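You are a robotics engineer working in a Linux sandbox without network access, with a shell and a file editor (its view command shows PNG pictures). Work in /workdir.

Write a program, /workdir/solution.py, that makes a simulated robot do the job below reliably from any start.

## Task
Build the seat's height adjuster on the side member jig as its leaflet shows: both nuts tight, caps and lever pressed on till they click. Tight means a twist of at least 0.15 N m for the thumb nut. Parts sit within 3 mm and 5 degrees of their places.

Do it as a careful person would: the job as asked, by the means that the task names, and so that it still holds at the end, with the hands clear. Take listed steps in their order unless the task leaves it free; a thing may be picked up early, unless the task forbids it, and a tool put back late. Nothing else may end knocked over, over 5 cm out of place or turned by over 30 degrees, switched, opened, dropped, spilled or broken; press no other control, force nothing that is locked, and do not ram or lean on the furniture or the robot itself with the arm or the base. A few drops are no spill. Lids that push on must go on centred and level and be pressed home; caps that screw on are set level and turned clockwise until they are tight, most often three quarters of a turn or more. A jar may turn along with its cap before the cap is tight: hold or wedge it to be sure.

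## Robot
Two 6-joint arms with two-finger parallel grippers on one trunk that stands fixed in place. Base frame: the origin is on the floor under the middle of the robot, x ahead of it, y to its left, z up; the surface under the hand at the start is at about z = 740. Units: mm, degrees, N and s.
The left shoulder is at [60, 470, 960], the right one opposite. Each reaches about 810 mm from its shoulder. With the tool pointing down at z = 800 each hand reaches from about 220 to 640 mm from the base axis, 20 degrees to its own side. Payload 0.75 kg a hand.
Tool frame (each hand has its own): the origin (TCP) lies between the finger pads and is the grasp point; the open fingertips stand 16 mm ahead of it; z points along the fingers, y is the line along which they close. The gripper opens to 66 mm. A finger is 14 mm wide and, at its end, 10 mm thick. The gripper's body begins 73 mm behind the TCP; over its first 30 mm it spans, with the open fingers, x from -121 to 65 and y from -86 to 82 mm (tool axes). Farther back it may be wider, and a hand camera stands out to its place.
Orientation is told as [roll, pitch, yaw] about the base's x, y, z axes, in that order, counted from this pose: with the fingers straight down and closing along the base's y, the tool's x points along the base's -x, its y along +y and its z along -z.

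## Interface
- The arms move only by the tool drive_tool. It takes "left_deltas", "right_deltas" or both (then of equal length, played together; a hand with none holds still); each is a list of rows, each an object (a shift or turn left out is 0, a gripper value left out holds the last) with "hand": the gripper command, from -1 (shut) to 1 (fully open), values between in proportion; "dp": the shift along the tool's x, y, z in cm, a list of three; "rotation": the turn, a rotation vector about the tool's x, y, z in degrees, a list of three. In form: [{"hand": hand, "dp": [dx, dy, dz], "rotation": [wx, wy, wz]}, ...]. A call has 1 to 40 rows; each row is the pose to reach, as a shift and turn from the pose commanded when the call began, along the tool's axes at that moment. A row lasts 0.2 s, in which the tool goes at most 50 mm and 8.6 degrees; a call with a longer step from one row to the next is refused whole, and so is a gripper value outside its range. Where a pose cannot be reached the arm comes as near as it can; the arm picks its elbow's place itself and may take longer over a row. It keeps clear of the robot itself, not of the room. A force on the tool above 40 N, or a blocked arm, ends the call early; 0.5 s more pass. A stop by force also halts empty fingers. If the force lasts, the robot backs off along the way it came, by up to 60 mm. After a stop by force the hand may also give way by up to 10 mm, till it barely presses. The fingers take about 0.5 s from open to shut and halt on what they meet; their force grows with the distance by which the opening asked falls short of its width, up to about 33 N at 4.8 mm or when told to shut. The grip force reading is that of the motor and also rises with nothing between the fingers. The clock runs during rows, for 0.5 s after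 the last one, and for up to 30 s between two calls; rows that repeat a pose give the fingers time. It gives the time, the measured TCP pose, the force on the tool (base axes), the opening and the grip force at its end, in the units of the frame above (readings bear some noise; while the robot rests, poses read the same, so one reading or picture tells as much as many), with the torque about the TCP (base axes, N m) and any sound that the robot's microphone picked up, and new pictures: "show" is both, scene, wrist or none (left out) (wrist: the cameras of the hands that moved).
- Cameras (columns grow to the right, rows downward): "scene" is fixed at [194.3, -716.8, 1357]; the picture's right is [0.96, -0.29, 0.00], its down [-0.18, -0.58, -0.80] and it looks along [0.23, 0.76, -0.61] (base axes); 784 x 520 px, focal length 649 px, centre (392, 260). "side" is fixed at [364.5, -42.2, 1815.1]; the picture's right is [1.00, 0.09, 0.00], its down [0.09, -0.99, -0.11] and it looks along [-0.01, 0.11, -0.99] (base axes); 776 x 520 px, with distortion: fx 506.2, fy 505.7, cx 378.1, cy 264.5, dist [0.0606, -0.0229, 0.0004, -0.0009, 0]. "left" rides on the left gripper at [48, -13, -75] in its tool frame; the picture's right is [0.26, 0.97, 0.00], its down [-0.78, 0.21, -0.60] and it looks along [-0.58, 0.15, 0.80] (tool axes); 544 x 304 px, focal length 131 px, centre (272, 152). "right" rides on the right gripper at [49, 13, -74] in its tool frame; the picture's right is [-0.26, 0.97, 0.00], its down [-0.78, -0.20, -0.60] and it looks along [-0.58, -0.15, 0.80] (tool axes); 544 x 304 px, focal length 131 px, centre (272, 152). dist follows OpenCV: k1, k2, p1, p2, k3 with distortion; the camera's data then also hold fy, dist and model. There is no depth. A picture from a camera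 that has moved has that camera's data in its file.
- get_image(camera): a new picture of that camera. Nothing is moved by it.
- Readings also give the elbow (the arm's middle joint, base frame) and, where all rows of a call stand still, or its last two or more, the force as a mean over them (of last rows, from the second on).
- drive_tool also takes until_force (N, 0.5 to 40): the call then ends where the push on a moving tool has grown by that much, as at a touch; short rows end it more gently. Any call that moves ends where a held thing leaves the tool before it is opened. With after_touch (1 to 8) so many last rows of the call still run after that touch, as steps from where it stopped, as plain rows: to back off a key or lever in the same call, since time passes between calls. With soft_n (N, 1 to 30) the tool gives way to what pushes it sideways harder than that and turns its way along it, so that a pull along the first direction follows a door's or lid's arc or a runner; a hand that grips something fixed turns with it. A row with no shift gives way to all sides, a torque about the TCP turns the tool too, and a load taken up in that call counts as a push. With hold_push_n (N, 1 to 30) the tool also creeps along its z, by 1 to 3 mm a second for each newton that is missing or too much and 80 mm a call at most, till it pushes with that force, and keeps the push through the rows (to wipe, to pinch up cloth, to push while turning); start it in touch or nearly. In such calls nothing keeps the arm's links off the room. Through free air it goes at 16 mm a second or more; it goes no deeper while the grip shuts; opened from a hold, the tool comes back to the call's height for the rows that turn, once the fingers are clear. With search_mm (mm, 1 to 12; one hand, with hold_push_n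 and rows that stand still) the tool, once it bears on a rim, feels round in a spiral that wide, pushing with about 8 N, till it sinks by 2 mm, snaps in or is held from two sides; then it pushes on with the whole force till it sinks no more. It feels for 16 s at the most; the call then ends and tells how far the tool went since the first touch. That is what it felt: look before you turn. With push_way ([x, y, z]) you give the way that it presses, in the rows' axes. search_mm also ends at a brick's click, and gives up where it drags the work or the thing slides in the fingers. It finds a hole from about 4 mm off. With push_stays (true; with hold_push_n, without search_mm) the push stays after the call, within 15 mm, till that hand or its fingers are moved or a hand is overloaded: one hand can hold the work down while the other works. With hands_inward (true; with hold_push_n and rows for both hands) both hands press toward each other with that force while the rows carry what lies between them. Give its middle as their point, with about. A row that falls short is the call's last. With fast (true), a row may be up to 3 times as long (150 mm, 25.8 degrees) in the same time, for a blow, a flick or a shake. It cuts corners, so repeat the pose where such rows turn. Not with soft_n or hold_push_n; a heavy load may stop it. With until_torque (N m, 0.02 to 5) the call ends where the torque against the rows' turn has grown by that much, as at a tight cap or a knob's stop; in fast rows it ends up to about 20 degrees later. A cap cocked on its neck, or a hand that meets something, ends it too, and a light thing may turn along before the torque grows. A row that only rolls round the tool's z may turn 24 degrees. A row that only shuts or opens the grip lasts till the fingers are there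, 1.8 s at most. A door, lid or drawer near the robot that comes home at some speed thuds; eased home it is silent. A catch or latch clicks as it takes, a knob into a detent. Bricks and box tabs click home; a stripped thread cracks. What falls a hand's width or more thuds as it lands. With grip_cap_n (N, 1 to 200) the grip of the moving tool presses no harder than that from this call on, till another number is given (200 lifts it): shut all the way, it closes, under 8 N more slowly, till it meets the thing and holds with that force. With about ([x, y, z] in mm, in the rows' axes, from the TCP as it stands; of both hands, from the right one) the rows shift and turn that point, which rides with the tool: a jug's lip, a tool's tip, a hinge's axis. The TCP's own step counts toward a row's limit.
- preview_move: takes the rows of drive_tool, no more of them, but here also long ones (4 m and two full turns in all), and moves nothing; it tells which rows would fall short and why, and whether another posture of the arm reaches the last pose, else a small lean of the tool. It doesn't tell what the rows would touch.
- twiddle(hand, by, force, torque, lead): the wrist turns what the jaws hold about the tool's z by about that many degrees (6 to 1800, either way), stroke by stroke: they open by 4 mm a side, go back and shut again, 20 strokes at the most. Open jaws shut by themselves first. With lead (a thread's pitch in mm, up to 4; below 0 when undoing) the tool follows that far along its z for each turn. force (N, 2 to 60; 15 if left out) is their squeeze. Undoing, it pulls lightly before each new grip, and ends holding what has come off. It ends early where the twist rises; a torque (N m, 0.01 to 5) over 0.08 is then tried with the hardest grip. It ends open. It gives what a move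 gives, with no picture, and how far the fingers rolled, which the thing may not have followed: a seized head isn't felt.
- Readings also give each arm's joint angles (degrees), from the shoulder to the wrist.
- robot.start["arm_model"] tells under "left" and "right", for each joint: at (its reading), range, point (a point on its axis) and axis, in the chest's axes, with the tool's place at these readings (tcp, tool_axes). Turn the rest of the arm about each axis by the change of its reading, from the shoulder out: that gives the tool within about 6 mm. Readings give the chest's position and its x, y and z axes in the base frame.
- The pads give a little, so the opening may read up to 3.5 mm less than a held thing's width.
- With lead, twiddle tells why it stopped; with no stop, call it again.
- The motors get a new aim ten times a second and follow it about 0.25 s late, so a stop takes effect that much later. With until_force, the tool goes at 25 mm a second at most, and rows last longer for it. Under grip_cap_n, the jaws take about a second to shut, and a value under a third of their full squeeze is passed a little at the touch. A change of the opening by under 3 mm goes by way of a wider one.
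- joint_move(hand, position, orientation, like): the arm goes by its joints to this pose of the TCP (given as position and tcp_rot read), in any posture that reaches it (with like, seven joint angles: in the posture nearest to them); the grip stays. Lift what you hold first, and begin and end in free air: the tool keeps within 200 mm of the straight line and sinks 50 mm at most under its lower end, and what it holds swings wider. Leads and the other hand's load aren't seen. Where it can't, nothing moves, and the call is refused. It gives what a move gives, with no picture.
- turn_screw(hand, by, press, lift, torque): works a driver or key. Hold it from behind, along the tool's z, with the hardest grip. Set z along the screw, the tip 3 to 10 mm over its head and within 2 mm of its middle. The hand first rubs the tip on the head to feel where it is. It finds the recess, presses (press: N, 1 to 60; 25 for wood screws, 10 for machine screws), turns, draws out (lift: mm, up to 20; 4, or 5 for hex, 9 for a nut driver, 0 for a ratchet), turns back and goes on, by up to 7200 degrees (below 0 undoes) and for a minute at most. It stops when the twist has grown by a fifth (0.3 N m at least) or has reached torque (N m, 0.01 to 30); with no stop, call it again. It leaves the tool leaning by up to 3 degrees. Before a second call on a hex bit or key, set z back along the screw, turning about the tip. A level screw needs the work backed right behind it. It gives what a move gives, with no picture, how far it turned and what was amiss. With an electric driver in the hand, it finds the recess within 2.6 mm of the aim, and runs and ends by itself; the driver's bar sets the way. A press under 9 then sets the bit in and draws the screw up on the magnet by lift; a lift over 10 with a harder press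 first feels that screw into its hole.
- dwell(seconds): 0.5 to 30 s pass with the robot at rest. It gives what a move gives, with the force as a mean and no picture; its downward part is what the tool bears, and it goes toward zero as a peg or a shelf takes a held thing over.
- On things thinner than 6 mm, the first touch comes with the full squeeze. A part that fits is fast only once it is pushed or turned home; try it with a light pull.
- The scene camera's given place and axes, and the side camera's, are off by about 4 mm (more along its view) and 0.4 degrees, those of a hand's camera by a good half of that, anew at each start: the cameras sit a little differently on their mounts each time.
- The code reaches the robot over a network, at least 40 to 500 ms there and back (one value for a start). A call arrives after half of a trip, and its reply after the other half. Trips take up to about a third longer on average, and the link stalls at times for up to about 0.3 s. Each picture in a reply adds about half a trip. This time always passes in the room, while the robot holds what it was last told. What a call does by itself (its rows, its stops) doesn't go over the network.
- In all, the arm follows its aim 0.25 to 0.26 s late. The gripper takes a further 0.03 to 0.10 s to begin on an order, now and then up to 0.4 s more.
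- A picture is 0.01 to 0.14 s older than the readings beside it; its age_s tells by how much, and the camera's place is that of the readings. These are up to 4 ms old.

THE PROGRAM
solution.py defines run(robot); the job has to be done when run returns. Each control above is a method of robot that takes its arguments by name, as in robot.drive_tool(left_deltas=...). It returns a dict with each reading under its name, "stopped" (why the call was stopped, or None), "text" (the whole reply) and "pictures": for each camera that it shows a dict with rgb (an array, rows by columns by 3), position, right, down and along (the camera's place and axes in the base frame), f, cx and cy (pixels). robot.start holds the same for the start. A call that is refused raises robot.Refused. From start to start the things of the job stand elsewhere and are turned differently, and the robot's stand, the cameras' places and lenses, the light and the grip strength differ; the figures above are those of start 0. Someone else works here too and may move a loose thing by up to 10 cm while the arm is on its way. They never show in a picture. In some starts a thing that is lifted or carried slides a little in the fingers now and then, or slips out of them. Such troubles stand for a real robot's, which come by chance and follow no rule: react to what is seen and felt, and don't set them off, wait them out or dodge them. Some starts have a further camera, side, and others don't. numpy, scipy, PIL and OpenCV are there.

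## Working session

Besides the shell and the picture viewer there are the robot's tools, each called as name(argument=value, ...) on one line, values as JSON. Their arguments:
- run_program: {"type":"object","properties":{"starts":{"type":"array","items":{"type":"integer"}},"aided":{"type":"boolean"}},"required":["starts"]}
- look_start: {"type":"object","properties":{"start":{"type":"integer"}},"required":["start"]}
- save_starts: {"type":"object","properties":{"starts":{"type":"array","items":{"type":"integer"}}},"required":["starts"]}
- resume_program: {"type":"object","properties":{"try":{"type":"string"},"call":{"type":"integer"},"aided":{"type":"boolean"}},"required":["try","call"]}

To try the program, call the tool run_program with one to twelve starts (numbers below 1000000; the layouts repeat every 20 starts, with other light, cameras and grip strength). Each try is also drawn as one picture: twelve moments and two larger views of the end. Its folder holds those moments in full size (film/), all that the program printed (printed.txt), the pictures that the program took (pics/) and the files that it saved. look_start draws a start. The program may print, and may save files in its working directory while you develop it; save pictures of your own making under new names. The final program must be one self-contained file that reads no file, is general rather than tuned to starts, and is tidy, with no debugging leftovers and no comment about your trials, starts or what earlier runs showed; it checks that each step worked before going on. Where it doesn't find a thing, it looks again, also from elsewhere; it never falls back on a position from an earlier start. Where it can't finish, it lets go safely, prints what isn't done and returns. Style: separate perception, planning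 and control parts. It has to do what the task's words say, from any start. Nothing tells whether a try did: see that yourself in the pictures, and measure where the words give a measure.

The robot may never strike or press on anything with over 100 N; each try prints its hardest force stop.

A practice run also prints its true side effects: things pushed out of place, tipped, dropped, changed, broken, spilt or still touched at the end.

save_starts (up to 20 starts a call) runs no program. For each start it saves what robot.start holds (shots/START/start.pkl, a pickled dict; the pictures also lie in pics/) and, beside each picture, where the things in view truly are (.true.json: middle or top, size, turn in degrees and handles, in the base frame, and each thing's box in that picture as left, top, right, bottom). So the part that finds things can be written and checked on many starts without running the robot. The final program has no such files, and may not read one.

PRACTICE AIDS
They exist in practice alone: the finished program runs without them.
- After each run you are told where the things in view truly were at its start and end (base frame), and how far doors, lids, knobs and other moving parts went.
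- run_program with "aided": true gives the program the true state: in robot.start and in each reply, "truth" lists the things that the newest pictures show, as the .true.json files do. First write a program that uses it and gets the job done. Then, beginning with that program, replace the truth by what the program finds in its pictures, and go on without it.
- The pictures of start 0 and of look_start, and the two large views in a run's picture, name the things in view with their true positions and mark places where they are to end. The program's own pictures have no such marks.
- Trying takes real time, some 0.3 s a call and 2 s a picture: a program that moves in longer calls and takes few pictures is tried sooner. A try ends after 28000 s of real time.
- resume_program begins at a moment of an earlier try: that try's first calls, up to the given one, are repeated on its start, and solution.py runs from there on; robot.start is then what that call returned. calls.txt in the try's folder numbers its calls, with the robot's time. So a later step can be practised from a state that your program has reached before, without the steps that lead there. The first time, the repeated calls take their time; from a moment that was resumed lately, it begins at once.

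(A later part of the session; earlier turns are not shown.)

View /workdir/runs/055_start635/film.png

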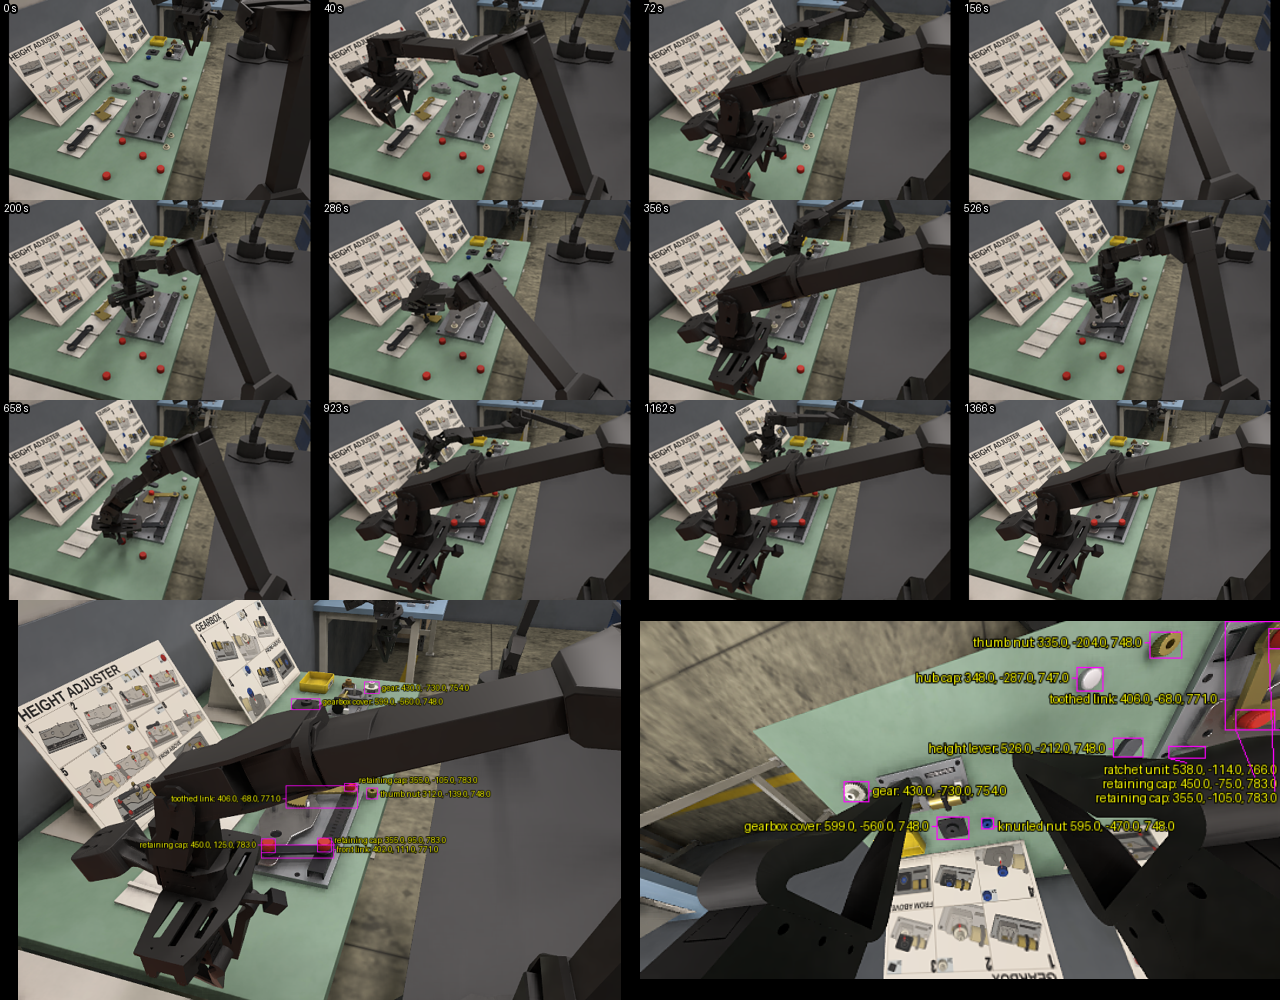

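View /workdir/runs/055_start636/film.png

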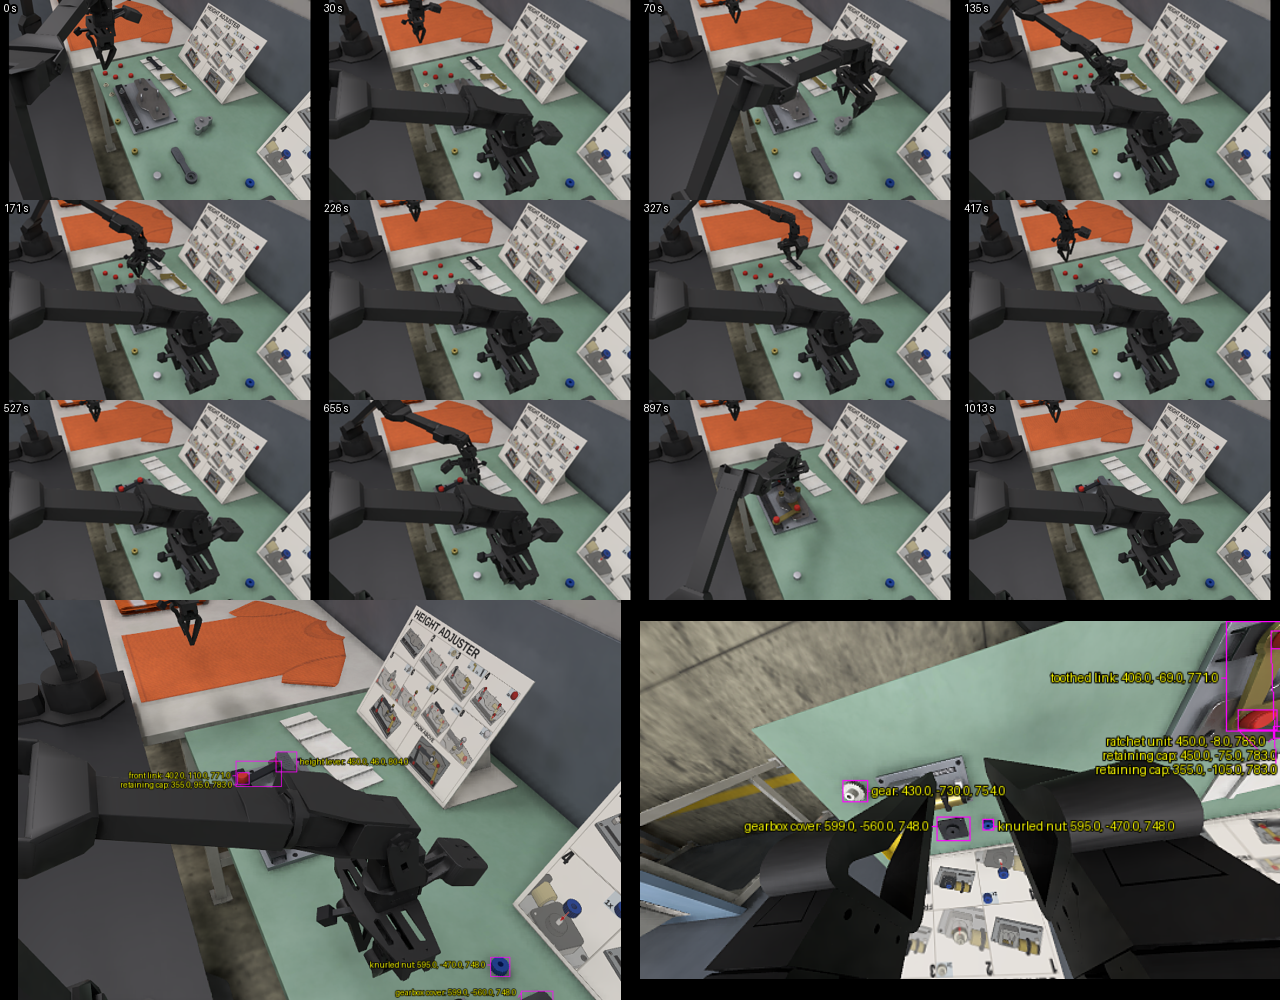

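```bash
cd /workdir && cmp solution.py runs/055_start635/solution.py && echo "delivered = tested"; grep -n "RATCHET = " -A22 src/s1_shapes.py; grep -n "def shaft_grips" -A10 src/s1_shapes.py; sed -n '/def press(self/,$p' src/s7_hand.py
```

```text
delivered = tested
261:RATCHET = Kind("ratchet unit", 1, ratchet_shape(), grey,
262-               tuple((0, 0, 31, yaw, 8) for yaw in (90, 270))
263-               + tuple((0, 0, 17, yaw + half, 53) for yaw in range(-30, 31, 15)
264-                       for half in (0, 180)),
265-               spares=tuple((0, 0, 31, yaw, 11) for yaw in range(0, 360, 20)),
266-               period=2 * np.pi, bulk=24, holes=((-36, 12, 0), (36, 12, 0)), sag=9)
267-LEVER = Kind("height lever", 1, lever_shape(), lambda plan: grey(plan) & (plan.shade < -0.15),
268-             tuple((x, 0, 2.5, yaw, 19) for x in (38, 50) for yaw in (0, 180))
269-             + tuple((0, 0, 5, yaw, 37.6) for yaw in (-30, 30, 150, 210)),
270-             spares=tuple((92, 0, 2.5, yaw, 27.4) for yaw in (0, 180)),
271-             period=2 * np.pi, balance=(50, 0),
272-             pushes=tuple((0, 0, 16, yaw, 29) for yaw in range(0, 360, 15)))
273-KINDS = (BUSH, CAP, NUT, HUB_CAP, FRONT_LINK, TOOTHED_LINK, RATCHET, LEVER)
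274-FAINT = (BUSH, CAP, HUB_CAP)    # their rims may blur into one
275-
276-
277-def lying(kind, shape, length, diameter):
278-    grips = tuple((-1, 0, 3.5, yaw, length if yaw % 180 else diameter) for yaw in (0, 180, 90, 270))
279-    return replace(kind, shape=shape, grips=grips, period=2 * np.pi, bored=None, righted=kind)
280-
281-
282-def grips_across(x, height, width):
283-    return tuple((x, 0, height, yaw, width) for yaw in (0, 180))
    def press(self, arm, *forces):
        """Presses down harder and harder, until there is a click."""
        for force in forces:
            if not self.rig.clicked:
                arm.push(force)
                note('push', force, carry(arm.tool, PINCH) - self.place[:3, 3], arm.force, self.rig.clicked)

    def screw(self, load):
        """Runs a nut down its stud, stroke by stroke, until the fingers slip on it.

        A tilted hand pries at the nut except near the roll with which it came, so the last
        strokes are short ones about that roll, and all are shorter after an interruption.
        """
        arm, tool, firm = load.arm, load.arm.tool, 0
        level, slant = arm.joints[5], np.linalg.norm(tool[:2, 2])
        tool = pose(self.place[:3, 3] - carry(tool, (0, 0, FINGERTIP_Z - 5)) + (0, 0, 5)) @ tool
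        note('span', np.linalg.norm(arm.kinematics.wrist(tool)), 'level', level / DEG, 'slant', slant / DEG, 'left', self.turn_left / DEG)
        stroke, self.stroke = self.stroke, max(40 * DEG, 0.6 * self.stroke)
        if self.turn_left > 2 * stroke and level < self.STROKE:
            arm.roll_to(min(level + stroke, self.STROKE))
            self.turn_left -= arm.joints[5] - level
        for _ in range(40):
            half = np.clip(self.turn_left / 2, 30 * DEG, stroke)
            middle = np.clip(level, half - self.STROKE, self.STROKE - half)
            dip = slant * (20 if half > 35 * DEG else 14)   # of the lower finger as it goes round
            rise = self.LEAD * max(0, self.turn_left) / (2 * np.pi)
            stance = raised(tool, max(2 + dip + 5 * slant, 4 + rise + 6 * slant))
            arm.hold(stance)
            self.handler.let_go(load)
            if (arm.tool - tool)[2, 3] < dip + 1.5:
                note('  low', (arm.tool - tool)[2, 3], dip)
                arm.lower((arm.tool - stance)[2, 3])
                arm.hold(stance)
            arm.roll_to(middle - half)
            note('  return', half / DEG, carry(arm.tool, PINCH) - self.place[:3, 3], arm.force)
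            arm.grip()
            twists, near_end = [], self.turn_left < 90 * DEG
            self.turn_left -= 2 * half
            for share in (-0.25, 0.15, 0.55, 0.9) if near_end else (1,):
                arm.roll_to(middle + share * half)
                twists.append(arm.twist)
                if abs(arm.gap + 1.5 - load.leg.width) > 4:
                    raise Trouble("the fingers slid off the nut")
            note('  twists', np.array(twists), arm.force)
            firm += near_end and np.mean(twists) > 0.6 * self.TIGHT
            if firm > 3 or firm > 1 and max(twists) > self.TIGHT:
                self.tight = True
                return
        raise Trouble("the nut did not get tight")

    def start_nut(self, load):
        """Screws a nut on; a steeply tilted hand only starts it, and leaves it for a new grasp."""
        arm, per_mm = load.arm, 2 * np.pi / self.LEAD
        if self.holds(load.pose):
            if self.turn_left is None:
                self.turn_left = per_mm * max(0, load.height_over(self.place) - 1.5)
            arm.grip()
            arm.push(8)
            return self.screw(load)
        self.thread(load)
        self.turn_left = per_mm * (self.seat.rest - 0.3)
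        if np.linalg.norm(arm.tool[:2, 2]) < self.STEEPEST:
            return self.screw(load)
        arm.roll_to(arm.joints[5] + 40 * DEG)
        self.turn_left -= 40 * DEG
        return None

    def fit(self, load):
        """Mounts a part that is in the hand, and draws the hand away."""
        self.visited = True
        if self.seat.kind is NUT:
            self.start_nut(load)
        else:
            self.thread(load)
        if self.seat.pressed and abs(load.held[0, 3]) < 25:     # pressed aside, it would jam
            self.press(load.arm, 10, 15)
        self.handler.let_go(load)
        self.handler.withdraw(load.arm, load.part)

    # ---- with the hand empty

    def look_at_seat(self, ahead):
        """Looks down at the seat from the arm's own side, with it so far ahead of the camera."""
        arm, (x, y, z) = self.rig.active, self.place[:3, 3]
        way = unit((self.place[:3, 3] - arm.kinematics.shoulder) * (1, 1, 0))
        tool = hand_pose(x, y, z + 45, np.arctan2(way[1], way[0]))
        arm.move(arm.aloft(arm.tool), arm.aloft(pose((48 - ahead) * way) @ tool), gap=66)
        return arm.look()

    def part_in(self, view, thorough):
        """The part as this view shows it on the seat, or None; and whether it sits right."""
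        seat, kind = self.seat, self.seat.kind
        place = self.scene.jig_as_seen(view) @ seat.pose if thorough else self.place
        guesses = [place]
        if thorough:
            guesses += [raised(place, height) for height in np.arange(3, seat.clear + 1, 3)]
        if thorough and seat.kind.stored:
            guesses += [raised(place, abs(lift) / 2) @ pose(axes=turn((0, lift / 100, 0)))
                        for lift in (-14, -7, 7, 14)]
        part = self.scene.best_fit(kind, guesses, view, (1, 1, 2), 2, favour=0.06)
        misses = carry(part.pose, kind.holes) - carry(place, kind.holes)
        turned = np.linalg.norm(twist_between(place, part.pose)[3:])
        note('SEATED', seat.name, thorough, part.agreement, *misses, turned / DEG, self.rig.reply['t'])
        if (part.agreement < (0.6 if thorough else 0.45) or part.coloured(view) < 0.3
                or not self.holds(part.pose)):
            return None, False
        return part, np.linalg.norm(misses, axis=1).max() < 3.2 and turned < 5 * DEG

    def inspect(self, trusted):
        """Gives the part on the seat, or None, and whether it sits right.

        The view from where the hand is will do if the fitting went well, though not for a
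        link, either end of which may have caught on its collar.
        """
        if trusted and self.fast and not self.seat.kind.stored:
            part, right = self.part_in(self.rig.active.look(), thorough=False)
            if right:
                return part, True
        findings = [self.part_in(self.look_at_seat(ahead), thorough=True) for ahead in (70, 20)]
        findings = [(part, right) for part, right in findings if part]
        return min(findings, key=lambda finding: finding[1], default=(None, False))

    def press_home(self, part):
        """Presses on a part with the fingertips, right over its pin."""
        leg = Planner(self.scene, part, part.kind.pushes).in_place()
        if np.isinf(leg.cost):
            return
        arm, tool = self.rig.use(leg.side), part.pose @ leg.picking
        arm.move(arm.aloft(arm.tool), arm.aloft(raised(tool, 16)), raised(tool, 12), gap=leg.width)
        arm.approach(raised(tool, 5), [PINCH], 1.2, 1.5)
        arm.lower(5)
        self.press(arm, 12, 18, 24, 27)
        self.handler.withdraw(arm, part)

    def settle(self, trusted):
        """Tells whether the seat is filled for good; a part that is only on it counts as loose."""
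        part, right = self.inspect(trusted)
        if part and self.seat.pressed and not self.fast:
            self.press_home(part)
            part, right = self.inspect(trusted=False)
        if right and self.fast:
            part.pose = self.rig.calibration.jig @ self.seat.pose
            self.scene.mounted.append(part)
            return True
        if part:
            self.scene.loose.append(part)
        return False
```

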